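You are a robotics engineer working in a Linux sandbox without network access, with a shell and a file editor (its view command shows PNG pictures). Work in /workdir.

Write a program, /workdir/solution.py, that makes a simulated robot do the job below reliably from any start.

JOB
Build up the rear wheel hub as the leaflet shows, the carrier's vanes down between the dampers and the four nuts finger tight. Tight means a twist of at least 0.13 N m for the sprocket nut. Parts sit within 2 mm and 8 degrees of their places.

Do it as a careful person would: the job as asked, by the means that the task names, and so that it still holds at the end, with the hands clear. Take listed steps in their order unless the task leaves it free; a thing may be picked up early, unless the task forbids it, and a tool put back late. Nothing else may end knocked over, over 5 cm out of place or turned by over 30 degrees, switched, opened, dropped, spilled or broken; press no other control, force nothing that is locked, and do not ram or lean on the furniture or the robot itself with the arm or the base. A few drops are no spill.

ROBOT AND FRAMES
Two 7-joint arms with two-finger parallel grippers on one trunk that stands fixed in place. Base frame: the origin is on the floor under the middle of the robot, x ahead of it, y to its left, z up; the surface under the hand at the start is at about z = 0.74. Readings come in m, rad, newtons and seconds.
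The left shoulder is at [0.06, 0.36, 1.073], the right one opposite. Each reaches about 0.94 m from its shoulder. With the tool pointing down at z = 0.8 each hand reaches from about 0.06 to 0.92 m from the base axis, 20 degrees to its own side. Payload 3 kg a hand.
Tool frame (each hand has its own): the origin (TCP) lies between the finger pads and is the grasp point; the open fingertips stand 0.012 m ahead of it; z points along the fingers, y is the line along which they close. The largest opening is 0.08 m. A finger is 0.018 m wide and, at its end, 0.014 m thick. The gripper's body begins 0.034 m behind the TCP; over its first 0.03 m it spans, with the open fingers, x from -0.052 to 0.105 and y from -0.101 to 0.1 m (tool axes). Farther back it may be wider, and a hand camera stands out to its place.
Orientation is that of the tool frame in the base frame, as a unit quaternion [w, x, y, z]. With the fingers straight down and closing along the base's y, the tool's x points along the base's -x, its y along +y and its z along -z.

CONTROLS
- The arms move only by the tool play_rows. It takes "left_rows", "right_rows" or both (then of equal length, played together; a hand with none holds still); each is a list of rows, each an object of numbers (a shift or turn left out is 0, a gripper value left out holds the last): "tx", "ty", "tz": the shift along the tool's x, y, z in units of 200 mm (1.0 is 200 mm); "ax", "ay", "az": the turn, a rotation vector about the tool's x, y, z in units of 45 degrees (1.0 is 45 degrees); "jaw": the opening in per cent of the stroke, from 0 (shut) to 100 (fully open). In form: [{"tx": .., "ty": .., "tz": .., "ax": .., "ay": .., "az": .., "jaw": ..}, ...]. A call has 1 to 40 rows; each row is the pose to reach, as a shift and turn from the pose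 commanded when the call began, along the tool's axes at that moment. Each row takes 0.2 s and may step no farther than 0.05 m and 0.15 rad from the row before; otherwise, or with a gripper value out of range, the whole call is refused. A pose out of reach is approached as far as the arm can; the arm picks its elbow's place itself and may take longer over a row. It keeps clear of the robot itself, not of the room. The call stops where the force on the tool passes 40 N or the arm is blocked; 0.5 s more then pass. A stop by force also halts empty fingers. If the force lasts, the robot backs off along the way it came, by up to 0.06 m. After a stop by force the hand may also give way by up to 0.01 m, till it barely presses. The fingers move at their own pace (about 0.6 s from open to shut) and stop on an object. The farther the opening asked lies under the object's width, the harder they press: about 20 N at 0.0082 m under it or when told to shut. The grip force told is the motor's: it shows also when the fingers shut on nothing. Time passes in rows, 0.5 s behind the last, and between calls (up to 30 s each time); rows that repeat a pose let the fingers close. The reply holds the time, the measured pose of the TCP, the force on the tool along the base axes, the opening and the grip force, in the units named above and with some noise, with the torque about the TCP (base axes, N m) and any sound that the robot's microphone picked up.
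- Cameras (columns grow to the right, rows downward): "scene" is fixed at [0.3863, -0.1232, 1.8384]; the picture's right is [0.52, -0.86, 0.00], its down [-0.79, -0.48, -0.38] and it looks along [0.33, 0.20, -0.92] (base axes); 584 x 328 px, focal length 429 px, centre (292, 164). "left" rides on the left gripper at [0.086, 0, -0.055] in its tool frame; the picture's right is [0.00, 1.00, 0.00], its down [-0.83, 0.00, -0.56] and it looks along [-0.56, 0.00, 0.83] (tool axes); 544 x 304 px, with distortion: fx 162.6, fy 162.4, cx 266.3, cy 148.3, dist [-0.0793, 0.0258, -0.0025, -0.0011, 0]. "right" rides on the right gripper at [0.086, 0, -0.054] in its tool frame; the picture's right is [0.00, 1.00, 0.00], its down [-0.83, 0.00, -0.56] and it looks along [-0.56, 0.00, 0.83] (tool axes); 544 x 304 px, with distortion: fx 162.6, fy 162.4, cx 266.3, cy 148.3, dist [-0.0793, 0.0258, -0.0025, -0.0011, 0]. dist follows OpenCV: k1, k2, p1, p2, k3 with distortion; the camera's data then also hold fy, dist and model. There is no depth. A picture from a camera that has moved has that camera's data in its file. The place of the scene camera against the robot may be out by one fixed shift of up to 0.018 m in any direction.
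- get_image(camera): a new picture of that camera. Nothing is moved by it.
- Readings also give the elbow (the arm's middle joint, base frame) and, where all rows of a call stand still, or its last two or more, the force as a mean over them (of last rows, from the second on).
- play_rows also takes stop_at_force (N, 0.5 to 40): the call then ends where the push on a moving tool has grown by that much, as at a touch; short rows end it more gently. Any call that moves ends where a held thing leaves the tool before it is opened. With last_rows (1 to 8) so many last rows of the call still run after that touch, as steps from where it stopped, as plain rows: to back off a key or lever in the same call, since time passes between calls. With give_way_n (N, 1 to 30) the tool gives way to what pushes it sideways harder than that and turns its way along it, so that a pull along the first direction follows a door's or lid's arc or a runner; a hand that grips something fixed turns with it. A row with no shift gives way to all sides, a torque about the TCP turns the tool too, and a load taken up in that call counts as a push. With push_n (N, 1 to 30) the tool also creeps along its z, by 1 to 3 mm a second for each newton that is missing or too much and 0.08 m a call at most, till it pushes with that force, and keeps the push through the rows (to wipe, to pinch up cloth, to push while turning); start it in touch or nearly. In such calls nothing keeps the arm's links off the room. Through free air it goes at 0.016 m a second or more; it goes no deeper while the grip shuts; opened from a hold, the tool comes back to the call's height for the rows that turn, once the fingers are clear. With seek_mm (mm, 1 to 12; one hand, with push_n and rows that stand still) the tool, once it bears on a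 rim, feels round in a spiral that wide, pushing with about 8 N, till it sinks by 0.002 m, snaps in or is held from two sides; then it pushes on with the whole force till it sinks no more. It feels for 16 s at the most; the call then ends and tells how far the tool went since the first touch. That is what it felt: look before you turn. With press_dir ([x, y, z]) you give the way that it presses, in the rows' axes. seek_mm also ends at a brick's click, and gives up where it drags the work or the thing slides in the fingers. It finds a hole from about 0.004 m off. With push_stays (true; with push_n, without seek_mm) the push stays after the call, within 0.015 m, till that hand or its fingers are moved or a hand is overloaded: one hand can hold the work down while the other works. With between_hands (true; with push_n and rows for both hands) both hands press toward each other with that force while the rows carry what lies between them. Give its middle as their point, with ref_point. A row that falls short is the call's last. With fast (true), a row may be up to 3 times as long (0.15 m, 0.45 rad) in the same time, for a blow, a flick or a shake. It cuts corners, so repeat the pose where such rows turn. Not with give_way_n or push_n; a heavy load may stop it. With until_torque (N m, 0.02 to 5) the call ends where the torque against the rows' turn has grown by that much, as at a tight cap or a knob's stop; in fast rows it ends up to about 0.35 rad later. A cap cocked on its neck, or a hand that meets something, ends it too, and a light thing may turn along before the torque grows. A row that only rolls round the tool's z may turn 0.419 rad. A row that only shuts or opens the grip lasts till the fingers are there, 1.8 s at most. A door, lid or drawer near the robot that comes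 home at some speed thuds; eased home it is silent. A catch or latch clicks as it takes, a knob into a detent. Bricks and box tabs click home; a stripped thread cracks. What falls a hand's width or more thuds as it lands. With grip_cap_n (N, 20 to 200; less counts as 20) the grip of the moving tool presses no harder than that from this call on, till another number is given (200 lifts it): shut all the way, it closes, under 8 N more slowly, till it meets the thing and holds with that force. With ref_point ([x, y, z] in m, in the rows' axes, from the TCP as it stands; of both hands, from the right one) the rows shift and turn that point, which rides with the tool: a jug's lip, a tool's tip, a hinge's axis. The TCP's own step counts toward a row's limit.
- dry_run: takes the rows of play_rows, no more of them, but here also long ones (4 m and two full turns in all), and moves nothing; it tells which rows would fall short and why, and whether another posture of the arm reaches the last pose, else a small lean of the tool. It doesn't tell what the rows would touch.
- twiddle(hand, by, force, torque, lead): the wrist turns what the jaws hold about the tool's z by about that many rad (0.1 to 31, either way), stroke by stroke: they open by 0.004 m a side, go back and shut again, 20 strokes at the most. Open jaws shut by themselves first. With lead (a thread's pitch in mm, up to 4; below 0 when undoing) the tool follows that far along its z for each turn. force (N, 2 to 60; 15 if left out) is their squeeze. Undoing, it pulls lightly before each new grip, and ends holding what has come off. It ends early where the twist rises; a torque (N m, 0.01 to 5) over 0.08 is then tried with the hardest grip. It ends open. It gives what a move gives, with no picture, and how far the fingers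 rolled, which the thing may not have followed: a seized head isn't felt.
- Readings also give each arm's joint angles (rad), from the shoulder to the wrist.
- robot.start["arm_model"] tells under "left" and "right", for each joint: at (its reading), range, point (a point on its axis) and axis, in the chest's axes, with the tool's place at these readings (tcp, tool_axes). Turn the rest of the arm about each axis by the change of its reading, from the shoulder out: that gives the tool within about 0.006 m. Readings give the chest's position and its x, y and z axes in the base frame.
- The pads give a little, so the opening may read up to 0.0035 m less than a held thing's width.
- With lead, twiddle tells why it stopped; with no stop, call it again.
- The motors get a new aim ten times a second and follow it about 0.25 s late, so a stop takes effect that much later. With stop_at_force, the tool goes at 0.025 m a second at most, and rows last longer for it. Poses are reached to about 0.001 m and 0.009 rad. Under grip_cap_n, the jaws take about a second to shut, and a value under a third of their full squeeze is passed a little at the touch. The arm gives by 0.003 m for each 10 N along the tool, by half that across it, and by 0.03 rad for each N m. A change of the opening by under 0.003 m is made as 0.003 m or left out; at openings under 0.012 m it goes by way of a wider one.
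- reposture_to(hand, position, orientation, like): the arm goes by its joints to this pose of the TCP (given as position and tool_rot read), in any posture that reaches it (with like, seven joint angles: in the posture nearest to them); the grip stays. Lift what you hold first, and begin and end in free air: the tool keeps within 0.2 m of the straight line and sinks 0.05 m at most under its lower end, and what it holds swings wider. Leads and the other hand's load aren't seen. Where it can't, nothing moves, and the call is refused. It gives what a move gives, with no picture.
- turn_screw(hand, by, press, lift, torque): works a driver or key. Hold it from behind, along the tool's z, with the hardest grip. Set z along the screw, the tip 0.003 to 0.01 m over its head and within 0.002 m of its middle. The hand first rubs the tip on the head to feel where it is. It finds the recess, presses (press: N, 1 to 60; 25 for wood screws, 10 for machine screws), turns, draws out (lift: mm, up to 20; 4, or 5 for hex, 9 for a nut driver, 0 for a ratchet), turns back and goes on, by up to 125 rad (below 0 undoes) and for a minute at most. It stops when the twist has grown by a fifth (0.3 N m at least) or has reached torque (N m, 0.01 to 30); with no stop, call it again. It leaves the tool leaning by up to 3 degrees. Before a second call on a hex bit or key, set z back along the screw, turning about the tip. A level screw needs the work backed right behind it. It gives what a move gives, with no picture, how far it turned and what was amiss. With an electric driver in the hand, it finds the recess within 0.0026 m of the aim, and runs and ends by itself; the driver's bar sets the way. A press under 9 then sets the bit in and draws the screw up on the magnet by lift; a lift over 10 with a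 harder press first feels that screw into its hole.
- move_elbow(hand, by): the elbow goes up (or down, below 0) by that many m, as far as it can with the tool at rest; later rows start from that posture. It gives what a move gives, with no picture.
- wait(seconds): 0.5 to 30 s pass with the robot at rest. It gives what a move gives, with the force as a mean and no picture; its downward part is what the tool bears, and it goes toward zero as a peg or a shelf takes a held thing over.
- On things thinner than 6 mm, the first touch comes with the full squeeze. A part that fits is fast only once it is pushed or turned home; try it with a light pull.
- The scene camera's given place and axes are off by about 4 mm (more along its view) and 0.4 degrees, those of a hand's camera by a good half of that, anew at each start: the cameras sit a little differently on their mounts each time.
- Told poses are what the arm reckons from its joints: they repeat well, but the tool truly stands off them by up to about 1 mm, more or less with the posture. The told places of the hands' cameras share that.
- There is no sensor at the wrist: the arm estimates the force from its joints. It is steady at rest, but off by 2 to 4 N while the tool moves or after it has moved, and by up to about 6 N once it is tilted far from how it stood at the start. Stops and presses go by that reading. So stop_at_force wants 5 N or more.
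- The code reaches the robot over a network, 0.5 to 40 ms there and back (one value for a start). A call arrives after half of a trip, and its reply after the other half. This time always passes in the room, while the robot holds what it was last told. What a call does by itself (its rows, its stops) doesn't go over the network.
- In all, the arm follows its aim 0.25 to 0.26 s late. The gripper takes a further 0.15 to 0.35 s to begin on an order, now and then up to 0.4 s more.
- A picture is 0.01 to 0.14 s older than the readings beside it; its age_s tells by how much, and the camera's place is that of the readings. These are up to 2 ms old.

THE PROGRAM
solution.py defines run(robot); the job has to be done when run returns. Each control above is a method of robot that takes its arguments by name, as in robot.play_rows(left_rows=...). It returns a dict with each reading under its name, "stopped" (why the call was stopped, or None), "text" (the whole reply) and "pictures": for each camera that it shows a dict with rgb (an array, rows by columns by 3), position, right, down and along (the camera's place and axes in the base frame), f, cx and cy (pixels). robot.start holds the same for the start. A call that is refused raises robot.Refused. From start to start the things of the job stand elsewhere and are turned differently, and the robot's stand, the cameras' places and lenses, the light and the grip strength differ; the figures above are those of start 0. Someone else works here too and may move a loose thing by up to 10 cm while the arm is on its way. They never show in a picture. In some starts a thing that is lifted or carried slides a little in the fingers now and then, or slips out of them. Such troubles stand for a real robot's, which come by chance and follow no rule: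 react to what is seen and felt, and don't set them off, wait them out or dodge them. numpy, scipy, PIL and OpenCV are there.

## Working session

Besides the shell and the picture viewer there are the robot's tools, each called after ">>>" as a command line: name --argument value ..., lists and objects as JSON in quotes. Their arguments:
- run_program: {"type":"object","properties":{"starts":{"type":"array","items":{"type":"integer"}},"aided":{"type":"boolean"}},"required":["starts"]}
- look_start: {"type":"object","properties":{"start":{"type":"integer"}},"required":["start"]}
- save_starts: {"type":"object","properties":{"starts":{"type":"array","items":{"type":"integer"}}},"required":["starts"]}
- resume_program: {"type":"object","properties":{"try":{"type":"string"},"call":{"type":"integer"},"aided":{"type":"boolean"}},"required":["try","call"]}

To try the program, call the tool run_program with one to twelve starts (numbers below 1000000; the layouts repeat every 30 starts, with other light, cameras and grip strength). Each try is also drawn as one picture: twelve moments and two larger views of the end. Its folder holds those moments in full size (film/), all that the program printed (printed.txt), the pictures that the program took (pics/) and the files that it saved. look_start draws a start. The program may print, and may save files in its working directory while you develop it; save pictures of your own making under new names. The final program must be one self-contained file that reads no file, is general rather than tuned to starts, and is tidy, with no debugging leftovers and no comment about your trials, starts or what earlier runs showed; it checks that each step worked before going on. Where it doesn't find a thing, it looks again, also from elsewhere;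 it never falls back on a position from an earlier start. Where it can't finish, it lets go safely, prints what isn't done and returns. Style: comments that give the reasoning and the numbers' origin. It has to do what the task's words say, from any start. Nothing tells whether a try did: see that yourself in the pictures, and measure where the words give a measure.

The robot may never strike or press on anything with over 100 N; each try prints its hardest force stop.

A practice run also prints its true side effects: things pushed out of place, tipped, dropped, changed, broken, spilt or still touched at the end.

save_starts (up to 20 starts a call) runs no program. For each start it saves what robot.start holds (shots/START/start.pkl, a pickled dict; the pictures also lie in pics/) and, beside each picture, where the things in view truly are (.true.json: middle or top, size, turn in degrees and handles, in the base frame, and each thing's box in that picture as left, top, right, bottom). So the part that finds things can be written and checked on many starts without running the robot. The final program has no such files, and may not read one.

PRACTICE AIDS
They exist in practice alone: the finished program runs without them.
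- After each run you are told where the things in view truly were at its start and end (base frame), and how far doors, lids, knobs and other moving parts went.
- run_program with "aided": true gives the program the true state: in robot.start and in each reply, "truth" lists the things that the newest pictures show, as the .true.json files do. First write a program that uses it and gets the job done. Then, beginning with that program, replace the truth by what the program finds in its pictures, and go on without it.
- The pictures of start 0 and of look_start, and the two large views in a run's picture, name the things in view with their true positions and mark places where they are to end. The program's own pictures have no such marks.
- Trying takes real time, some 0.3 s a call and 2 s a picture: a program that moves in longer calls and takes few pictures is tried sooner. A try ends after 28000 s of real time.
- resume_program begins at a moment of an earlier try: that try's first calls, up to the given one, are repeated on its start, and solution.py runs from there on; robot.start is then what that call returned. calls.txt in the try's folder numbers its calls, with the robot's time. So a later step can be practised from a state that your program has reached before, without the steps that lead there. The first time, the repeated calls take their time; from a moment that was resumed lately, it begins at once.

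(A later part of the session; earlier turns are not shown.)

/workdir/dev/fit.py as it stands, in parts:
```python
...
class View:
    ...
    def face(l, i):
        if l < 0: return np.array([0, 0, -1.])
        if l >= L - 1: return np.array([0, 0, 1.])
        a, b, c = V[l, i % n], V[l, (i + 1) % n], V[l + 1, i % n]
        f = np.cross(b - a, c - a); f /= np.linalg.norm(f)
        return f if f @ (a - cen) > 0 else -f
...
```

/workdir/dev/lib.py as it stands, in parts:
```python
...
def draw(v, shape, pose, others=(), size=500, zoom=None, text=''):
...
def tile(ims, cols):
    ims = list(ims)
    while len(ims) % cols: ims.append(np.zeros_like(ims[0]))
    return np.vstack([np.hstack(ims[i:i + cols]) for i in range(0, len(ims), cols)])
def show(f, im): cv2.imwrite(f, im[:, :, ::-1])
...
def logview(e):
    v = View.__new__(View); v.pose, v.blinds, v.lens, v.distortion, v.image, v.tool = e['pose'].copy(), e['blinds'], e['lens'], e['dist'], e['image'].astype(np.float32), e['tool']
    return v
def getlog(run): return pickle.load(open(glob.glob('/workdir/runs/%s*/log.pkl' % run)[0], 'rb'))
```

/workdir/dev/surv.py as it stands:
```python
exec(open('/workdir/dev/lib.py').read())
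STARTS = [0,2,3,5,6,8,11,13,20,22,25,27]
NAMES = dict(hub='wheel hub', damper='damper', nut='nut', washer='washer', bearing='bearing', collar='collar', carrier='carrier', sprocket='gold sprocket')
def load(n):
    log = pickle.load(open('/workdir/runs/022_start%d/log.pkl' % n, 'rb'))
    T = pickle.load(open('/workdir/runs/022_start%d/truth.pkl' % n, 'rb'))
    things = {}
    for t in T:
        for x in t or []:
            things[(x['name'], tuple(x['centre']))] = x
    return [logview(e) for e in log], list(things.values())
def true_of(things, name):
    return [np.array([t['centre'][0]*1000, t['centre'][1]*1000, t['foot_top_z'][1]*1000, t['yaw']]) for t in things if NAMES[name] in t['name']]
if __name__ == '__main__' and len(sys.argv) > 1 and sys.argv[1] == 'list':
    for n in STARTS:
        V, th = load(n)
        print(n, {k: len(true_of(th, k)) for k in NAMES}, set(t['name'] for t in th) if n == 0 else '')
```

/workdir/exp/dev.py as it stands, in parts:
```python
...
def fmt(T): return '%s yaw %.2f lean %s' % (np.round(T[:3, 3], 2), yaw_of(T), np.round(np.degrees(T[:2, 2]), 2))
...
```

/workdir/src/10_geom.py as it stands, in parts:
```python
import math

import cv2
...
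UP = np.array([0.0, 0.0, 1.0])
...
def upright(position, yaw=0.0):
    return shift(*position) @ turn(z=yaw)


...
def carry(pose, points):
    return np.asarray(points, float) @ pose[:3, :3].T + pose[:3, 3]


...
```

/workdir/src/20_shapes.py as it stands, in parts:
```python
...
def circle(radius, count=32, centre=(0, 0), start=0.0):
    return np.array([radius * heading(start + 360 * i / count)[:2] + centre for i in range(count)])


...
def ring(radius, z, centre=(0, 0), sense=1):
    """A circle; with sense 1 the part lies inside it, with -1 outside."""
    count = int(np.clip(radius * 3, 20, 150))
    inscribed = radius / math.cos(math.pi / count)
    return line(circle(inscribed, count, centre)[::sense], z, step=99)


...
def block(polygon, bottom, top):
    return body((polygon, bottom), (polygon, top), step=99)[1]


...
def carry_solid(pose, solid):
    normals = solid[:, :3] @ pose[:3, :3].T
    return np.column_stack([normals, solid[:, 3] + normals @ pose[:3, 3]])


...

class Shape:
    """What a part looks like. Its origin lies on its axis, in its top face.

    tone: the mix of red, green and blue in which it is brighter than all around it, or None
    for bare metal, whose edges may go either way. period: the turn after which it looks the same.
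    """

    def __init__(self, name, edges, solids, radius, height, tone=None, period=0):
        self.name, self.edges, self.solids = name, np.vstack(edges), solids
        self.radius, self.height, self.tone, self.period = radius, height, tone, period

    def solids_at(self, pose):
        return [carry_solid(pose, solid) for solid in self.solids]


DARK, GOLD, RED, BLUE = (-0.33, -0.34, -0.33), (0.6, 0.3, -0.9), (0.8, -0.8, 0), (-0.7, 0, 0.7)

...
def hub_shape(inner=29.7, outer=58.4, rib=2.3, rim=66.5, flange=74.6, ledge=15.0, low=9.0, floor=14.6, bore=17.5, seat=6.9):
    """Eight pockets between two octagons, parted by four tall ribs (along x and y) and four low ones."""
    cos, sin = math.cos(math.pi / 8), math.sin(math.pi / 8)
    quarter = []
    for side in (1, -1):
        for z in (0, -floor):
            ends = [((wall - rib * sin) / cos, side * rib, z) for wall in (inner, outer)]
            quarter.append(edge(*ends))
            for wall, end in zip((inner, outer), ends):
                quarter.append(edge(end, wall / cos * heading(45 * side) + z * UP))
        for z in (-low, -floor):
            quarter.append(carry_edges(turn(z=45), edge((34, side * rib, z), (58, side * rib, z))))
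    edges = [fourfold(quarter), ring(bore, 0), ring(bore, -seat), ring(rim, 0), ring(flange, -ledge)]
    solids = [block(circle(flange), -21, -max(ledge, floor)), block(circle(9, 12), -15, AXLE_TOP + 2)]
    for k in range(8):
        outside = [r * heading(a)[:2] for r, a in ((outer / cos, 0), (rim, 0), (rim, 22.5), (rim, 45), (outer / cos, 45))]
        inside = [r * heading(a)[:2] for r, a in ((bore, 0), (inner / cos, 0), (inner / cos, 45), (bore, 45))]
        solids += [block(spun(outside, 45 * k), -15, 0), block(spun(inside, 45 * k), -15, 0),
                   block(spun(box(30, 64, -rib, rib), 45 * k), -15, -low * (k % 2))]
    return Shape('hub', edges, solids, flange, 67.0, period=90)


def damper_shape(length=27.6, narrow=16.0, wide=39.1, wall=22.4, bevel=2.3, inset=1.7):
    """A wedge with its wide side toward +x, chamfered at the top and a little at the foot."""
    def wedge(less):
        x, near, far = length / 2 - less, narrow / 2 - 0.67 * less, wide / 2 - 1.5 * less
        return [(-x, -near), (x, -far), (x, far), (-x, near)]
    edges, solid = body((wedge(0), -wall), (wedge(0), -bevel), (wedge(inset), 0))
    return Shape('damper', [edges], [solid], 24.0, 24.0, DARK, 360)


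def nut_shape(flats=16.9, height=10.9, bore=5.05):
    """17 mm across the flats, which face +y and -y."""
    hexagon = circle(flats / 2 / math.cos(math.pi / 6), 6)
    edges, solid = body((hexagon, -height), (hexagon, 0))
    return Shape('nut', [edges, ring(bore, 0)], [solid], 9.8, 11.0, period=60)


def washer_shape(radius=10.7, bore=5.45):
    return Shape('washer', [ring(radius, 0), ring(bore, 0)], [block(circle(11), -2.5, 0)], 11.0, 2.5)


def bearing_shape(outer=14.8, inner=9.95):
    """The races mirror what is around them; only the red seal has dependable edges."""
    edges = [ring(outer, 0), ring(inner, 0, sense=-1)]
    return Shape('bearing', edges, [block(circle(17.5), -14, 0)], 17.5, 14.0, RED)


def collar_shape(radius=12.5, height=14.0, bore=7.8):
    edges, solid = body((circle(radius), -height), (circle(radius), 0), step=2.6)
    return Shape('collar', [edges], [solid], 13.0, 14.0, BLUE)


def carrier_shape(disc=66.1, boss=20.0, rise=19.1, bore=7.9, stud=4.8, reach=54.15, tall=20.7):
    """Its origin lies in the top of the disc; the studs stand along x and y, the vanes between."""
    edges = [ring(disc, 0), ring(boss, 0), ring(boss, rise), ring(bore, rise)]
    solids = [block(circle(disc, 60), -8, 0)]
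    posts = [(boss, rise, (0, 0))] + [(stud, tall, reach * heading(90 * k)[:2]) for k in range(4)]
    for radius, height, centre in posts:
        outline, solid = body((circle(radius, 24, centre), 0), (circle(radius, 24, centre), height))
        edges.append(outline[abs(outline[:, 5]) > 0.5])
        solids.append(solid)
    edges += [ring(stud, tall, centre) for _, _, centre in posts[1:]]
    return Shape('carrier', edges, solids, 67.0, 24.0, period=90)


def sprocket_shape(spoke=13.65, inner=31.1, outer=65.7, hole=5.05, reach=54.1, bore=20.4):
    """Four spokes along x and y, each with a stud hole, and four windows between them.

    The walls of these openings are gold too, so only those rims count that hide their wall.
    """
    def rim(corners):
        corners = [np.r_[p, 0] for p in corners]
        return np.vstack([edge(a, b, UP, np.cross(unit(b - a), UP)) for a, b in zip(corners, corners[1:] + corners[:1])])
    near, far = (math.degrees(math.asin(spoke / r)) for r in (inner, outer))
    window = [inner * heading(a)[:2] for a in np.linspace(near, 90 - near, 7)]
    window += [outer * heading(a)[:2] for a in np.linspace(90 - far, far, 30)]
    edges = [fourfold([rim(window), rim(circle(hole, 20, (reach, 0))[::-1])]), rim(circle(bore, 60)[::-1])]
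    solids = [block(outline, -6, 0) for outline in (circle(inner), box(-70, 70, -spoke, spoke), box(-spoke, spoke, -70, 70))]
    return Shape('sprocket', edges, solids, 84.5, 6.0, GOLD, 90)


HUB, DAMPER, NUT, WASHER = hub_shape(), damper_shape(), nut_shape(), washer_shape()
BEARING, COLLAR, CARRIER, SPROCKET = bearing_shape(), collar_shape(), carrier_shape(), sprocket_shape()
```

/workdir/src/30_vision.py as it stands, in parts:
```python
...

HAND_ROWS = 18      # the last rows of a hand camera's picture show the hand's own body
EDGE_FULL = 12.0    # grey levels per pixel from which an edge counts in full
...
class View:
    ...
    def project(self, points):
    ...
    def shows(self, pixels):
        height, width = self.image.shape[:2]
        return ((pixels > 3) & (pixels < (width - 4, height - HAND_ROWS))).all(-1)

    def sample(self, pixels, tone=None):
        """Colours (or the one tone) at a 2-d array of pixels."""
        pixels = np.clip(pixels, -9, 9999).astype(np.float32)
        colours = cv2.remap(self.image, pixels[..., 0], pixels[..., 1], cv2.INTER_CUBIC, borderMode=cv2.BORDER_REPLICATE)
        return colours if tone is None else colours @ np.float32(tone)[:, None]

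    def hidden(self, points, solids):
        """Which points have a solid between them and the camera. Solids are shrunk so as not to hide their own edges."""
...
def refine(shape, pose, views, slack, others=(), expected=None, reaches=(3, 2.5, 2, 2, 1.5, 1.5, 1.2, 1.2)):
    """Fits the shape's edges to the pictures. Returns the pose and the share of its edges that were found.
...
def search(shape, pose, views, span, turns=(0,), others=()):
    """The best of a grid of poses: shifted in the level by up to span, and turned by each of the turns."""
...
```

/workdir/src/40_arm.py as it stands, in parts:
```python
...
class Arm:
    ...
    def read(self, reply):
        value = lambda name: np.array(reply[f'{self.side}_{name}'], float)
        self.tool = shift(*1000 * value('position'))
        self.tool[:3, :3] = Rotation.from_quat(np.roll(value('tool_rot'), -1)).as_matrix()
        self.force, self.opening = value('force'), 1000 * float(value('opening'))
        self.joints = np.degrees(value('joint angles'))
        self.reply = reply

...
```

```bash
cd /workdir; sed -n '/def run/,$p' runs/007_start0/solution.py | cut -c1-200; head -12 runs/007_start0/printed.txt | cut -c1-160; cat dev/seq.py
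```

```text
def run(robot):
    b = Bot(robot)
    try:
        body(b, robot)
    finally:
        b.save()
def body(b, robot):
    b.move('right', [0.5, -0.3, 1.0], 0, 0)
    H = np.array([0.833, 0.0585, 0.815]); a = math.radians(1)
    G = H - 0.046 * np.array([math.cos(a), math.sin(a), 0])
    b.move('left', [0.70, 0.10, 0.95], 0, 0)
    b.move('left', G + [0, 0, 0.03], a, 0.35, jaw=0.016)
    b.snap('left', 'pre')
    b.move('left', G + [0, 0, -0.008], stop_at_force=8)
    b.snap('left', 'in')
    b.jaw('left', 0)
    for i in range(12):
        b.by('left', [-0.003, 0, 0], hold=2)
    b.snap('left', 'pulled'); print(b.true('hub'))
    b.by('left', [-0.13, 0, 0], step=0.005, hold=2)
    b.snap('left', 'pulled'); print(b.true('hub'))
    b.by('left', [0.004, 0, 0], hold=2)
    b.jaw('left', 0.014)
    b.by('left', [0, 0, 0.04], stop_at_force=10)
    b.snap('left', 'out'); print(b.true('hub'))
mv r [ 0.5 -0.3  1. ] err [-0.4 -0.1 -0.2] [ 0.002  0.    -0.002] F [-1.4, -0.9, 1.0] op 0.0799 0.1 None q7 0.152 t 2.2
mv l [0.7  0.1  0.95] err [ 0.   0.8 -0.1] [ 0.     0.002 -0.002] F [-0.7, -0.7, -0.2] op 0.0799 0.1 None q7 0.469 t 5.2
mv l [0.787  0.0577 0.845 ] err [ 0.7  1.7 -0.1] [0.002 0.002 0.003] F [-0.8, -2.0, 1.4] op 0.0159 0.1 None q7 0.684 t 7.5
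mv l [0.787  0.0577 0.807 ] err [0.7 1.5 1. ] [0.002 0.002 0.003] F [2.3, -1.3, 1.1] op 0.0159 0.1 None q7 0.696 t 9.8
mv l [0.787  0.0577 0.807 ] err [ 1.  -0.2  0.5] [0.    0.002 0.003] F [1.6, -4.5, 1.8] op 0.007 20.1 None q7 0.696 t 11.0
mv l [0.784  0.0577 0.807 ] err [ 4.  -0.2  0.5] [-0.001 -0.002  0.003] F [13.7, -7.0, 0.0] op 0.0073 19.6 None q7 0.7 t 12.1
mv l [0.781  0.0577 0.807 ] err [5.  0.  0.7] [-0.001 -0.006 -0.001] F [16.3, -7.0, -0.1] op 0.007 19.7 None q7 0.703 t 13.2
mv l [0.778  0.0577 0.807 ] err [4.5 1.  0.9] [-0.001 -0.004 -0.001] F [14.6, -6.3, 0.5] op 0.0073 19.9 None q7 0.707 t 14.3
mv l [0.775  0.0577 0.807 ] err [5.3 1.3 0.7] [-0.001 -0.008 -0.001] F [15.8, -5.7, 0.0] op 0.0073 19.9 None q7 0.712 t 15.5
mv l [0.772  0.0577 0.807 ] err [6.  1.8 0.9] [-0.001 -0.006 -0.001] F [16.4, -6.2, 0.6] op 0.0073 19.9 None q7 0.714 t 16.6
mv l [0.769  0.0577 0.807 ] err [6.3 2.2 1. ] [-0.001 -0.002 -0.001] F [17.0, -5.0, 0.4] op 0.0073 20.0 None q7 0.716 t 17.7
mv l [0.766  0.0577 0.807 ] err [6.7 2.5 1.3] [ 0.001 -0.004  0.001] F [16.4, -2.7, 0.1] op 0.0073 19.9 None q7 0.724 t 18.8
# seq.py run out tagfilter... : crops about the TCP of logged looks
from lib import *
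run, out = sys.argv[1:3]; tags = sys.argv[3:]
ims = []
for i, e in enumerate(getlog(run)):
    if tags and e['tag'] not in tags and str(i) not in tags: continue
    v = logview(e); c = v.project(carry(v.tool, [(0, 0, 12)]))[0]; s = 3.2; size = 400
    M = np.float32([[-s, 0, c[0] * s + size / 2], [0, -s, c[1] * s + size / 2]])
    im = cv2.warpAffine(e['image'], M, (size, size), flags=cv2.INTER_CUBIC)
    cv2.putText(im, '%d %s' % (i, e['tag']), (4, 16), 0, 0.5, (255, 255, 0), 1); ims.append(im)
show(out, tile(ims, 4))
```

```bash
cd /workdir; grep -v "^  l" runs/016_start0/printed.txt | cut -c1-190 | sed -n '8,40p'; grep -v "^  l" runs/021_start0/printed.txt | cut -c1-190 | tail -12; cat exp/e10.py
```

```text
both [ 676.33 -151.55  767.66] yaw -0.08 lean [ 0.44 -0.89] 0.6674937965260546
  r t600.7 n4 [ 676.7 -151.9  782.6] y44.7 err [ 0.4 -0.4 -0.1] [-0.   0.1 -0.2] F [-0.5 -0.8  2.5] op 64.0/0   
  r t601.5 n1 [ 676.5 -151.3  782.8] y45.2 err [0.4 0.  0.1] [ 0.3 -0.3  0.1] F [ 0.2 -1.2  1.8] op 64.0/0   
  r t602.2 n1 [ 676.1 -151.3  782.6] y44.7 err [0.2 0.3 0. ] [-0.2 -0.1 -0.2] F [0.6 1.4 0.9] op 64.0/0   
  r t602.9 n1 [ 676.2 -151.7  782.9] y45.0 err [0.1 0.1 0.3] [-0.   0.1 -0. ] F [-0.3 -0.6 -0.7] op 64.0/0   
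  r t604.7 n1 [ 676.1 -151.9  782.8] y45.0 err [-0.  -0.1  0.2] [-0.   0.1 -0. ] F [-1.9 -0.4  0.7] op 38.6/20   
held [  0.41   0.02 -15.14] yaw -45.11 lean [-0.02  0.26]
  r t606.0 n4 [ 676.4 -151.7  807.7] y45.0 err [0.3 0.1 0.1] [-0.   0.1 -0. ] F [-1.  -0.9 -3.4] op 38.6/20   
in hand [ -0.1   -0.11 -14.59] yaw -46.08 lean [ 0.03 -0.22] 0.7022058823529411
  r t607.5 n4 [ 675.9 -151.6  923. ] y45.0 err [-0.3  0.2  0.4] [-0.  0. -0.] F [ 1.3 -1.4 -3.9] op 38.6/20   
  r t609.6 n8 [679.6  62.9 913.1] y46.7 err [-0.5  0.3 -0.7] [ 0.  -0.   0.2] F [-0.7 -1.4 -4.8] op 38.6/20   
in hand [-2.00e-02  1.00e-02 -1.47e+01] yaw -45.18 lean [ 0.03 -0.04] 0.7335766423357665
  r t611.2 n5 [680.3  62.5 893.8] y46.7 err [ 0.2 -0.1  0.3] [ 0.  -0.   0.2] F [-1.2 -2.2 -3.5] op 38.6/20   
  r t613.3 n8 [680.4  62.8 867.4] y46.2 err [ 0.3  0.2 -0.1] [ 0.  -0.  -0.3] F [-1.  -0.4 -1.7] op 38.6/20 {'stop_at_force': 8}  
  r t616.1 n11 [680.5  62.3 838.8] y46.2 err [ 0.4 -0.3  0.3] [-0.1 -0.2 -0.3] F [-0.8 -2.  -0.3] op 38.6/20 {'stop_at_force': 8}  
  r t617.9 n6 [680.6  62.4 838.8] y46.0 err [ 0.4 -0.1  0.2] [-0.  -0.1 -0.4] F [-4.  -4.2  8.1] op 38.6/20 {'push_n': 12}  
disc 16.308498324636275
  r t619.8 n1 [680.7  62.5 839. ] y46.2 err [0.1 0.1 3. ] [ 0.  -0.   0.2] F [-0.9 -2.1  2.2] op 55.6/0   
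  r t620.9 n3 [680.1  62.5 894. ] y46.2 err [-0.5  0.1 -2. ] [ 0.  -0.   0.2] F [-1.4 -1.5  0.4] op 55.6/0   
  r t622.1 n1 [680.1  62.6 894. ] y46.4 err [-0.1  0.1 -0.2] [ 0.  -0.   0.3] F [-1.7 -1.2  0.3] op 79.7/0   
see carrier [680.57  62.62 823.96] yaw 0.83 lean [-0.04 -0.19] 0.7073732718894009
[{'name': 'sprocket carrier', 'centre': [0.68, 0.063, 0.823], 'size': [0.134, 0.134, 0.046], 'yaw': -89.0, 'tilt': 0, 'foot_top_z': [0.8, 0.846]}]
  r t623.1 n2 [680.1  62.5 913.8] y46.4 err [-0.1  0.  -0.4] [ 0.  -0.   0.3] F [-1.4 -2.2 -1.4] op 79.7/0   
  r t626.0 n11 [ 804.9 -284.7  900.1] y45.2 err [-0.1 -0.7  0.1] [0.1 0.1 0.2] F [-1.1 -1.   0. ] op 79.7/0   
  r t627.3 n4 [ 833.6 -255.6  832.8] y44.7 err [ 0.3  0.1 -0.2] [-0.2 -0.3 -0.3] F [-1.6 -1.   0.5] op 79.7/0   
far [ 805.24 -283.99  769.68] yaw -0.38 lean [-0.    0.04] 0.9880239520958084
  r t628.8 n4 [ 805.7 -284.2  798.4] y44.7 err [ 0.5 -0.2  0.7] [ 0.3 -0.1  0. ] F [-0.1  1.   1.1] op 79.7/0   
near [ 805.24 -284.31  770.21] yaw -0.57 lean [-0.16 -0.05]
both [ 805.18 -284.15  770.07] yaw -0.43 lean [-0.1  -0.05] 0.947945205479452
  r t630.2 n4 [ 805.7 -284.2  773.4] y44.7 err [ 0.5 -0.   0.3] [0.1 0.4 0.1] F [-0.3  0.3  1.4] op 79.7/0   
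  r t630.9 n1 [ 804.7 -283.5  772.8] y44.7 err [-0.1  0.6 -0. ] [-0.2 -0.1  0.2] F [0.2 0.6 1.2] op 79.7/0   
  r t631.6 n1 [ 805.6 -284.6  773.2] y44.2 err [0.3 0.2 0.1] [-0.  -0.1 -0.3] F [-0.4 -0.9  2.3] op 79.7/0   
  r t632.5 n1 [ 805.1 -283.5  773.1] y44.7 err [0.2 0.8 0.1] [ 0.1  0.3 -0.2] F [ 0.2 -0.1  1.8] op 79.7/0   
  r t1218.7 n7 [ 799.8 -260.3  880.2] y6.8 err [-0.2 -0.3  0.2] [-0.3  0.2 -0.2] F [-2.3 -0.3 -1.1] T [-0.01, -0.41, -0.06] op 79.9/0   
  r t1220.3 n5 [ 880.  -257.5  819.9] y7.2 err [ 0.   0.5 -0.1] [ 0.4 -0.3  0.2] F [ 1.3 -2.4 -0.5] T [0.42, -0.08, -0.05] op 79.9/0   
[ 914.23 -253.15  753.24] yaw -0.18 lean [-0.  0.]
  r t1221.5 n3 [ 905.4 -254.9  790.4] y7.2 err [0.4 0.1 0.4] [-0.2 -0.   0.2] F [-0.8 -0.8  2.1] T [0.15, -0.19, -0.06] op 79.9/0   
[ 913.76 -253.56  753.58] yaw -0.04 lean [-0.  0.]
  r t1223.1 n5 [ 890.6 -229.4  790.4] y29.8 err [0.6 0.6 0.4] [-0.2 -0.1 -0.2] F [-0.3 -2.7  1.8] T [0.37, -0.17, -0.09] op 79.9/0   
[ 915.52 -253.01  753.21] yaw 0.10 lean [-0.01 -0.02]
  r t1225.5 n9 [ 890.2 -280.1  789.9] y-20.0 err [ 0.2 -0.1 -0.1] [ 0.1  0.1 -0. ] F [-2.3 -0.1 -0.9] T [0.11, -0.39, -0.09] op 79.9/0   
[ 913.79 -253.63  753.57] yaw 0.05 lean [-0.01  0.02]
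  r t1227.3 n6 [ 869.8 -258.2  790. ] y6.9 err [-0.2 -0.2  0. ] [ 0.1  0.1 -0.1] F [-0.6 -2.  -1.2] T [0.25, -0.22, -0.1] op 79.9/0   
[ 913.69 -253.39  753.33] yaw -0.13 lean [-0.  0.]
[ 913.96 -253.44  753.45] yaw -0.41 lean [-0.03  0.01] 0.44761904761904764
def nuts(robot, side='left'):
    print([(t['name'][9:], t['centre'], t['yaw']) for t in truth(robot, side, 'sprocket') if t['centre'][2] > 0.825])
def spin(a, angle, sink, step=23.5, rest=0, **o):
    n = math.ceil(abs(angle) / step)
    return a.play([a.aim @ shift(z=sink * min(i, n) / n) @ turn(z=angle * min(i, n) / n) for i in range(1, n + 1 + rest)], **o)
def twiddle(a, **o):
    t0 = a.reply['clock']; z0 = a.tool[2, 3]
    a.read(a.robot.twiddle(hand=a.side, **o)); a.lose_aim()
    r = a.reply
    print('TW', o, 'dt %.1f' % (r['clock'] - t0), np.round(a.tool[:3, 3], 1), 'y%.1f' % tool_yaw(a.tool), 'dz %.2f' % (a.tool[2, 3] - z0), 'F', a.force, 'op %.1f' % a.opening, r['stopped'], r['fingers rolled'], r['strokes'])
def body_(robot):
    L, R = arms(robot)
    L.go(tool_at((733.3, 62.2, 846), 2))
    twiddle(L, by=1.0, lead=1.5, torque=0.15); nuts(robot)
    L.go(tool_at((733.3, 62.2, 846), 2))
    twiddle(L, by=1.0, lead=1.5, torque=0.4, force=60); nuts(robot)
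    L.set_jaw(26); L.rise(40)
    L.go(tool_at((679, 116.2, 886), 42)); L.rise(-40, pace=10)
    for i in range(2):
        L.set_jaw(0); spin(L, 120, 0, step=8); print(np.round(L.joints)); L.set_jaw(26); spin(L, -120, 0); print(np.round(L.joints)); nuts(robot)
    L.rise(60); L.go(tool_at((650, 400, 950), 0))
    for yaw in (-120, -90, -60, -30, 0, 30, 60, 90):
        L.go(tool_at((650, 360, 850), yaw)); print(yaw, np.round(L.joints))
    # collar
    c = upright((912, -254, 754))
    for tilt in (15, 20, 25, 30): print(tilt, R.stretch(tool_at((912, -254, 757), 7, tilt)), R.stretch(tool_at((912, -254, 800), 7, tilt)))
    R.go(tool_at((800, -260, 880), 7, 10), jaw=80)
    vs = []
    for p, yaw, tilt in (((880, -258, 820), 7, 20), ((905, -255, 790), 7, 25), ((890, -230, 790), 30, 25), ((890, -280, 790), -20, 25), ((870, -258, 790), 7, 10)):
        R.go(tool_at(p, yaw, tilt), rest=2); vs.append(R.look('collar'))
        print(fmt(refine(COLLAR, search(COLLAR, c, vs[-1:], 6), vs[-1:], FLAT)[0]))
    c, q = refine(COLLAR, search(COLLAR, c, vs, 6), vs, FLAT); print(fmt(c), q)
```

```bash
cd /workdir; python - <<'EOF'
import re
s=open('src/20_shapes.py').read()
old=s[s.index('class Shape:'):s.index('DARK, GOLD')]
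new='''@dataclass(eq=False)
class Mark:
    """What gives a part away from afar: circles of these radii (negative: the part lies outside
    the circle), blurred by so much, at this level under its top, and in this tone."""
    radii: tuple
    blur: float
    level: float = 0.0
    tone: tuple = None


@dataclass(eq=False)
class Shape:
    """What a part looks like. Its origin lies on its axis, in its top face."""
    name: str
    edges: np.ndarray
    solids: list
    radius: float
    top: float              # over the table, where it is laid out
    mark: Mark
    sure: float             # the share of its edges that has to be found; look-alikes stay under it
    tone: tuple = None      # the mix of colours in which it outshines all around it; None for bare metal
    period: float = 0       # the turn after which it looks the same; 0 if it is round
    middle: tuple = (0, math.inf)   # how bright its middle may be, against what lies around it

    def solids_at(self, pose):
        return [carry_solid(pose, solid) for solid in self.solids]


'''
s=s.replace(old,new)
s=s.replace("return Shape('hub', edges, solids, flange, 67.0, period=90)","return Shape('hub', np.vstack(edges), solids, flange, 67.0, Mark((rim, bore), 1.5), 0.5, period=90)")
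s=s.replace("return Shape('damper', [edges], [solid], 24.0, 24.0, DARK, 360)","return Shape('damper', edges, [solid], 22.0, 28.0, Mark((21,), 5, 12, DARK), 0.8, DARK, 360, (0, 0.5))")
s=s.replace("return Shape('nut', [edges, ring(bore, 0)], [solid], 9.8, 11.0, period=60)","return Shape('nut', np.vstack([edges, ring(bore, 0)]), [solid], 9.8, 15.0, Mark((10,), 2, 5, DARK), 0.5,\n                 period=60, middle=(0, 0.55))")
s=s.replace("return Shape('washer', [ring(radius, 0), ring(bore, 0)], [block(circle(11), -2.5, 0)], 11.0, 2.5)","return Shape('washer', np.vstack([ring(radius, 0), ring(bore, 0)]), [block(circle(11), -2.5, 0)], 11.0, 14.5,\n                 Mark((radius, bore), 0.8), 0.5, middle=(0.75, math.inf))")
s=s.replace("""    edges = [ring(outer, 0), ring(inner, 0, sense=-1)]
    return Shape('bearing', edges, [block(circle(17.5), -14, 0)], 17.5, 14.0, RED)""","""    edges = np.vstack([ring(outer, 0), ring(inner, 0, sense=-1)])
    return Shape('bearing', edges, [block(circle(17.5), -14, 0)], 17.5, 18.0, Mark((outer, -inner), 1, 0, RED), 0.6, RED)""")
s=s.replace("def collar_shape(radius=12.5,","def collar_shape(radius=13.0,")
s=s.replace("return Shape('collar', [edges], [solid], 13.0, 14.0, BLUE)","return Shape('collar', np.vstack([edges, ring(bore, 0, sense=-1)]), [solid], 13.0, 18.0, Mark((radius,), 2, 5, BLUE), 0.5, BLUE)")
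s=s.replace("return Shape('carrier', edges, solids, 67.0, 24.0, period=90)","return Shape('carrier', np.vstack(edges), solids, 67.0, 28.0, Mark((disc,), 1.5), 0.5, period=90)")
s=s.replace("return Shape('sprocket', edges, solids, 84.5, 6.0, GOLD, 90)","return Shape('sprocket', np.vstack(edges), solids, 84.5, 30.0, Mark((-bore, 80), 2.5, 0, GOLD), 0.6, GOLD, 90)")
open('src/20_shapes.py','w').write(s)
s=open('src/10_geom.py').read()
s=s.replace("import math\n","import copy\nimport math\nfrom dataclasses import dataclass\n",1)
open('src/10_geom.py','w').write(s)
s=open('src/30_vision.py').read()
s+='''

def sightings(shape, view, top, pitch=1.25):
    """Places where the picture may show the part with its top at this height, the likeliest first.

    The picture is laid flat at the height of the part's mark, where the mark is the same circles everywhere.
    """
    mark = shape.mark
    xs, ys = np.arange(BENCH[0] - 70, BENCH[1] + 70, pitch), view.pose[1, 3] + np.arange(-330, 330, pitch)
    grid = np.stack(np.meshgrid(xs, ys, top - mark.level, indexing='ij'), -1)[:, :, 0]
    pixels = view.project(grid)
    shown = view.shows(pixels) & ~view.hidden(grid.reshape(-1, 3), ()).reshape(grid.shape[:2])
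    along_x, along_y = np.gradient(view.sample(pixels, mark.tone), axis=(0, 1))
    slope = along_x + 1j * along_y
    # Squaring a slope drops its sign; on metal only its direction counts, from 4 grey levels on.
    power = 2 if mark.tone is None else 1
    field = shown * (slope ** power).mean(-1) / ((abs(slope) ** 2).mean(-1) + 16 if power == 2 else 20)
    half = int((max(map(abs, mark.radii)) + 3 * mark.blur) / pitch)
    steps = np.arange(-half, half + 1) * pitch
    at = steps[:, None] + 1j * steps
    kernel = sum(np.exp(-0.5 * ((abs(at) - abs(r)) / mark.blur) ** 2) * (-np.sign(r) * np.exp(1j * np.angle(at))) ** power / abs(r)
                 for r in mark.radii)
    kernel /= abs(kernel).sum()
    score = sum(cv2.filter2D(np.float32(part(field)), -1, np.float32(part(kernel)), borderType=cv2.BORDER_CONSTANT)
                for part in (np.real, np.imag))
    peaks = (score == cv2.dilate(score, np.ones((13, 13)))) & (score > 0.1) & (grid[..., 0] > BENCH[0]) & (grid[..., 0] < BENCH[1])
    return grid[peaks][np.argsort(-score[peaks])] + mark.level * UP


def middle_brightness(shape, pose, view):
    """How bright the middle of the part is, against what lies around it."""
    inner, outer = (np.median(view.sample(view.project(carry(pose, [np.c_[circle(radius), np.zeros(32)]]))).mean(-1))
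                    for radius in (2.0, 2 * shape.radius))
    return inner / max(outer, 1.0)


def identify(shape, pose, views, span, slack, others=(), any_yaw=False):
    """The pose of the part that lies about here, or None if the pictures don't show one."""
    step = min(15.0, 200 / shape.radius)     # moves its rim by some pixels
    turns = np.arange(0, shape.period, step) if any_yaw else (-step, 0, step)
    pose, share = refine(shape, search(shape, pose, views, span, turns if shape.period else (0,), others), views, slack, others)
    if share >= shape.sure and shape.middle[0] <= middle_brightness(shape, pose, views[-1]) <= shape.middle[1]:
        return pose
    return None
'''
s=s.replace("HAND_ROWS = 18 ","BENCH = 550, 960    # from the table's front edge to the foot of the leaflet, which shows the parts too\nHAND_ROWS = 18 ")
open('src/30_vision.py','w').write(s)
EOF
cat > dev/det2.py <<'EOF'
exec(open('/workdir/dev/surv.py').read())
SH = dict(hub=HUB, damper=DAMPER, nut=NUT, washer=WASHER, bearing=BEARING, collar=COLLAR, carrier=CARRIER, sprocket=SPROCKET)
for name in sys.argv[1:]:
    sh = SH[name]
    for n in STARTS:
        V, th = load(n)
        tr = true_of(th, name); hub = true_of(th, 'hub')[0]
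        out = []
        for k in ((0, 1) if name in ('damper', 'nut', 'washer') else (3, 4) if name == 'hub' else (5, 6)):
            v = V[k]; P = sightings(sh, v, 740 + sh.top)
            if name != 'hub': P = [p for p in P if np.linalg.norm(p[:2] - hub[:2]) > 90]
            if name in ('nut', 'washer'): P = [p for p in P if min(np.linalg.norm(p[:2] - d[:2]) for d in true_of(th, 'damper')) > 32]
            for p in P[:{'damper': 10, 'nut': 6, 'washer': 9}.get(name, 3)]:
                step = min(15.0, 200 / sh.radius)
                T, q = refine(sh, search(sh, upright(p), [v], 3 + min(sh.radius, 24) / 4, np.arange(0, sh.period, step) if sh.period else (0,)), [v], (5, 5, 2, 0.3, 0.3, 10))
                d = min([np.linalg.norm(T[:2, 3] - t[:2]) for t in tr] + [99]); m = middle_brightness(sh, T, v)
                if name == 'washer' and m < 0.7: continue
                out.append('%.0f' % (100 * q) + ('/%.0f' % (100 * m) if sh.middle != (0, math.inf) else '') + ('*' if d < 12 else ''))
            out.append('|')
        print(name[:3], n, ' '.join(out))
EOF
python dev/det2.py nut washer collar bearing > tmp/o1 & python dev/det2.py hub carrier sprocket > tmp/o2; wait; cat tmp/o1 tmp/o2
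```

```text
nut 0 75/7 78/7 75/8 78/8 42/25 50/50 | 55/55 88/6 92/11 95/4 97/22 43/28 |
nut 2 85/4 90/3 83/8 85/6 34/25 48/43 | 55/78 92/11 43/270 100/5 32/110 85/3 |
nut 3 92/5 83/4 95/3 83/5 27/32 68/100 | 100/14 97/1 98/10 95/3 42/17 52/25 |
nut 5 68/6 68/6 68/5 75/6 57/23 65/93 | 62/53 80/5 83/8 100/7 82/7 47/121 |
nut 6 70/5 65/4 78/4 72/5 50/24 48/29 | 98/4 80/5 92/5 85/5 90/77 45/32 |
nut 8 62/8 68/9 65/8 68/11 28/40 32/22 | 55/57 93/8 77/4 82/11 32/266 75/6 |
nut 11 62/7 75/4 68/6 67/6 37/25 73/94 | 85/10 83/4 78/3 83/2 40/30 53/201 |
nut 13 82/5 82/7 80/6 85/5 45/25 68/88 | 95/8 92/8 83/7 78/7 47/29 50/138 |
nut 20 78/4 87/3 73/4 72/5 45/25 63/76 | 98/8 95/3 100/3 55/61 50/158 93/2 |
nut 22 77/3 82/2 83/6 80/2 45/31 42/23 | 78/6 92/9 97/9 77/5 42/30 30/83 |
nut 25 70/10 78/5 78/7 70/13 48/24 63/92 | 57/58 85/5 98/2 92/6 92/1 43/85 |
nut 27 82/5 70/5 82/7 85/3 57/77 47/41 | 50/70 37/280 78/13 100/9 82/5 70/93 |
was 0 71/100* 63/90* 69/93* 63/98* | 67/100* 71/95* 60/99* 65/84* 44/89 |
was 2 75/101* 81/93* 79/94* 69/91* | 63/107* 75/102* 60/84* 79/99* 46/97 |
was 3 69/100* 73/104* 81/101* 75/102* | 71/105* 83/104* 58/95* 65/78* 62/92 |
was 5 71/97* 67/93* 67/94* | 50/103* 58/105* 65/98* 81/100* 58/85 |
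was 6 69/98* 69/98* 65/97* 69/99* | 75/96* 73/98* 77/100* 56/84* |
was 8 77/97* 69/93* 65/91* | 71/97* 65/87* 58/95* 63/93* 44/99 |
was 11 63/97* 62/103* 65/96* 69/96* | 71/108* 79/97* 65/73* 63/81* 60/87 |
was 13 75/93* 73/105* 69/101* 79/93* | 58/109* 77/104* 56/104* 81/99* 46/85 |
was 20 77/105* 65/98* 75/95* 87/90* | 58/100* 65/99* 69/81* 81/105* 42/384 |
was 22 67/95* 81/91* 69/99* 75/77* | 75/109* 63/106* 81/99* 75/100* 48/100 |
was 25 77/105* 67/98* 69/99* 65/96* | 60/100* 62/97* 67/97* 65/95* 54/158 |
was 27 71/103* 73/97* 83/90* 73/94* | 67/98* 88/103* 71/84* 65/102* 46/83 |
col 0 20 11 14 | 37 15 15 |
col 2 57 23 29 | 68 11 14 |
col 3 38 26 17 | 62 14 11 |
col 5 32 23 28 | 29 20 22 |
col 6 20 31 60 | 57 9 17 |
col 8 48 26 26 | 58 12 17 |
col 11 75 31 12 | 58 20 17 |
col 13 53 25 23 | 60 11 17 |
col 20 78 15 20 | 89 15 15 |
col 22 58* 18 15 | 71* 18 15 |
col 25 33 26 26 | 31 12 15 |
col 27 66 31 26 | 49 12 17 |
bea 0 100* 8 14 | |
bea 2 100* 15 12 | 100* 12 12 |
bea 3 100* 10 11 | |
bea 5 100* 12 11 | |
bea 6 88* 15 22 | 29 11 |
bea 8 100* 10 11 | 21 |
bea 11 100* 11 8 | |
bea 13 100* 11 10 | |
bea 20 97* 25 10 | 16 16 19 |
bea 22 100* 10 8 | |
bea 25 100* 11 11 | |
bea 27 100* 11 15 | 100* 11 8 |
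hub 0 86* 34 24 | 71* 32 19 |
hub 2 87* 30 30 | 79* 30 26 |
hub 3 86* 32 33 | 75* 28 29 |
hub 5 87* 34 33 | 70* 27 16 |
hub 6 88* 34 34 | 79* 28 30 |
hub 8 81* 25 25 | 78* 29 28 |
hub 11 59* 36 33 | 77* 32 21 |
hub 13 86* 35 32 | 79* 28 23 |
hub 20 83* 27 29 | 77* 35 36 |
hub 22 89* 33 33 | 78* 31 31 |
hub 25 87* 33 29 | 71* 27 29 |
hub 27 87* 30 28 | 76* 34 28 |
car 0 79* 46 30 | 43 74* 24 |
car 2 82* 48 24 | 47 85* 25 |
car 3 80* 51 32 | 52 95* 28 |
car 5 67* 43 20 | 50 79* 27 |
car 6 71* 50 30 | 48 76* 25 |
car 8 82* 54 26 | 53 95* 25 |
car 11 51 81* 39 | 55 85* 31 |
car 13 81* 51 23 | 55 87* 28 |
car 20 85* 44 20 | 48 90* 38 |
car 22 81* 52 29 | 53 90* 30 |
car 25 73* 41 23 | 53 79* 27 |
car 27 84* 50 29 | 57 92* 31 |
spr 0 97* 18 23 | 94* 15 19 |
spr 2 99* 24 21 | 100* 20 19 |
spr 3 98* 17 25 | 77* 17 27 |
spr 5 97* 21 18 | 88* 14 20 |
spr 6 85* 19 16 | 70* 24 25 |
spr 8 100* 20 27 | 89* 24 20 |
spr 11 100* 24 26 | 94* 24 16 |
spr 13 100* 19 16 | 99* 16 17 |
spr 20 97* 25 23 | 100* 15 23 |
spr 22 100* 21 15 | 94* 21 21 |
spr 25 96* 25 18 | 92* 16 22 |
spr 27 100* 17 21 | 95* 17 14 |
```

```bash
cd /workdir; cat > dev/t11.py <<'EOF'
exec(open('/workdir/dev/surv.py').read())
ims=[]
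for n in (2,3,5,6,20,25):
    V,th=load(n); v=V[6]; p=sightings(COLLAR,v,758)[0]
    T,q=refine(COLLAR,search(COLLAR,upright(p),[v],6),[v],(5,5,2,.3,.3,1)); ims.append(draw(v,COLLAR,T,size=260,text='%d %.2f'%(n,q)))
L=[logview(e) for e in getlog('021_start0') if e['tag']=='collar']
for v in L+L[:1]:
    T,q=refine(COLLAR,upright((913.8,-253.5,753.5)),[v],(5,5,2,.3,.3,1)); ims.append(draw(v,COLLAR,T,size=260,text='%.2f'%q))
lg=getlog('017_start0'); W=[logview(e) for e in lg if e['tag']=='washer']
for i,v in enumerate(W[:6]):
    T,q=refine(WASHER,upright((824.5,254+60*(i//2),754.5)),[v],(5,5,1,.3,.3,1)); ims.append(draw(v,WASHER,T,size=260,text='%.2f'%q))
show('tmp/a.png',tile(ims,6))
EOF
python dev/t11.py
```

```text
(no output)
```

View /workdir/tmp/a.png

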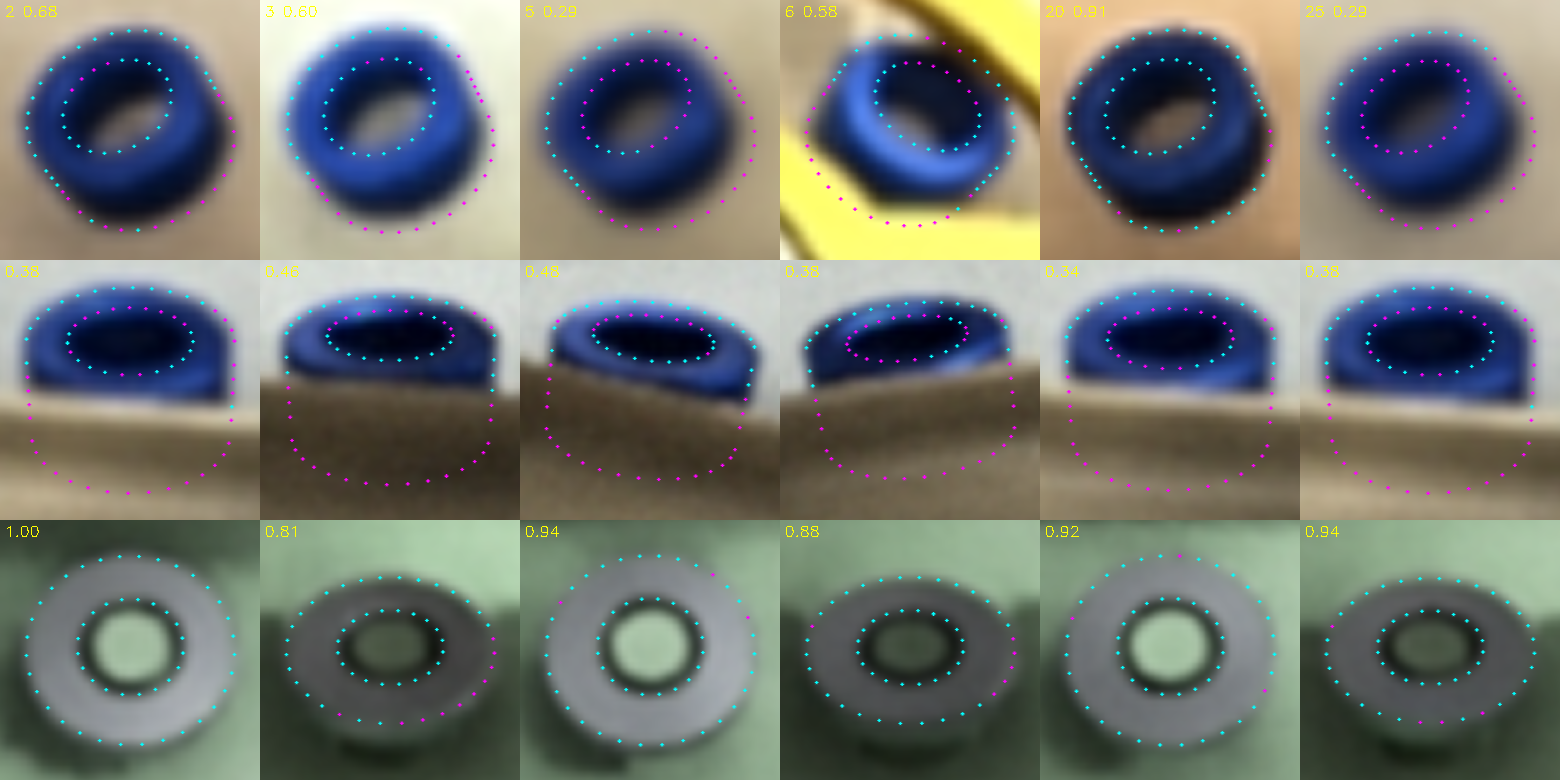

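```bash
cd /workdir; python - <<'EOF'
s=open('src/20_shapes.py').read()
s=s.replace("    middle: tuple = (0, math.inf)   # how bright its middle may be, against what lies around it\n","    hue: object = None      # a test of the colours of its middle, of its top and of what lies around it\n")
s=s.replace("0.8, DARK, 360, (0, 0.5))","0.8, DARK, 360,\n                 lambda middle, top, around: middle.sum() < 0.5 * around.sum())")
s=s.replace("0.5,\n                 period=60, middle=(0, 0.55))","0.58,\n                 period=60, hue=lambda middle, top, around: middle.sum() < 0.35 * around.sum())")
s=s.replace("0.5, middle=(0.75, math.inf))","0.55, hue=lambda middle, top, around: 0.7 < middle.sum() / around.sum() < 1.3)")
s=s.replace("Mark((radius,), 2, 5, BLUE), 0.5, BLUE)","Mark((radius,), 2, 5, BLUE), 0.4,\n                 hue=lambda middle, top, around: top[2] > 1.5 * top[0] + 10)")
s=s.replace("Mark((disc,), 1.5), 0.5,","Mark((disc,), 1.5), 0.6,")
open('src/20_shapes.py','w').write(s)
s=open('src/30_vision.py').read()
s=s[:s.index('def middle_brightness')]+'''def has_hue(shape, pose, view):
    rings = [np.c_[circle(radius), np.zeros(32)] for radius in (2.0, 0.8 * shape.radius, 2 * shape.radius)]
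    return shape.hue is None or shape.hue(*np.median(view.sample(view.project(carry(pose, rings))), axis=1).clip(1))


def identify(shape, pose, views, span, slack, others=(), any_yaw=False, sure=1.0):
    """The pose of the part that lies about here, or None if the pictures don't show one."""
    step = min(15.0, 200 / shape.radius)     # moves its rim by a few pixels
    turns = np.arange(0, shape.period, step) if any_yaw else (-step, 0, step)
    pose, share = refine(shape, search(shape, pose, views, span, turns if shape.period else (0,), others), views, slack, others)
    return pose if share >= sure * shape.sure else None
'''
open('src/30_vision.py','w').write(s)
EOF
cat > dev/t11.py <<'EOF'
exec(open('/workdir/dev/surv.py').read())
ims=[]
for n in STARTS:
    V,th=load(n); o=[]
    for k in (5,6):
        v=V[k]
        for i,p in enumerate(sightings(COLLAR,v,758)[:3]):
            T,q=refine(COLLAR,search(COLLAR,upright(p),[v],6),[v],(5,5,2,.3,.3,1)); o.append('%.2f%s'%(q,'*' if has_hue(COLLAR,T,v) else ''))
            if k==6 and i==0: ims.append(draw(v,COLLAR,T,size=260,text='%d %.2f'%(n,q)))
    print(n,o)
L=[logview(e) for e in getlog('021_start0') if e['tag']=='collar']
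for v in L+L[:1]:
    T,q=refine(COLLAR,search(COLLAR,upright((912,-255.5,754)),[v],6),[v],(5,5,2,.3,.3,1)); ims.append(draw(v,COLLAR,T,size=260,text='%.2f'%q)); print(fmt(T),has_hue(COLLAR,T,v))
show('tmp/a.png',tile(ims,6))
EOF
python dev/t11.py
```

```text
0 ['0.45', '0.42', '0.35', '0.43*', '0.37', '0.31']
2 ['0.83*', '0.28', '0.54', '1.00*', '0.34', '0.31']
3 ['0.57*', '0.35', '0.38', '0.83*', '0.38', '0.34']
5 ['0.61', '0.37', '0.34', '0.51*', '0.23', '0.32']
6 ['0.42', '0.49', '0.30', '0.68*', '0.25', '0.29']
8 ['0.67*', '0.40', '0.28', '0.94*', '0.46', '0.35']
11 ['0.95*', '0.49', '0.34', '0.98*', '0.34', '0.48']
13 ['0.77*', '0.38', '0.46', '0.95*', '0.45', '0.25']
20 ['0.89*', '0.45', '0.34', '1.00*', '0.35', '0.35']
22 ['0.88*', '0.28', '0.37', '0.97*', '0.49', '0.49']
25 ['0.58', '0.25', '0.34', '0.58*', '0.22', '0.28']
27 ['0.90*', '0.43', '0.51', '0.92*', '0.32', '0.48']
[ 915.03 -253.02  752.48] yaw -0.00 lean [ 0.02 -0.01] True
[ 915.27 -253.01  752.83] yaw 0.01 lean [0.05 0.02] True
[ 915.22 -253.01  752.93] yaw -0.02 lean [0.08 0.02] True
[ 915.1  -253.75  753.24] yaw 0.01 lean [-0.01 -0.01] True
[ 916.22 -253.07  752.01] yaw 0.00 lean [ 0.02 -0.01] True
[ 915.03 -253.02  752.48] yaw -0.00 lean [ 0.02 -0.01] True
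```

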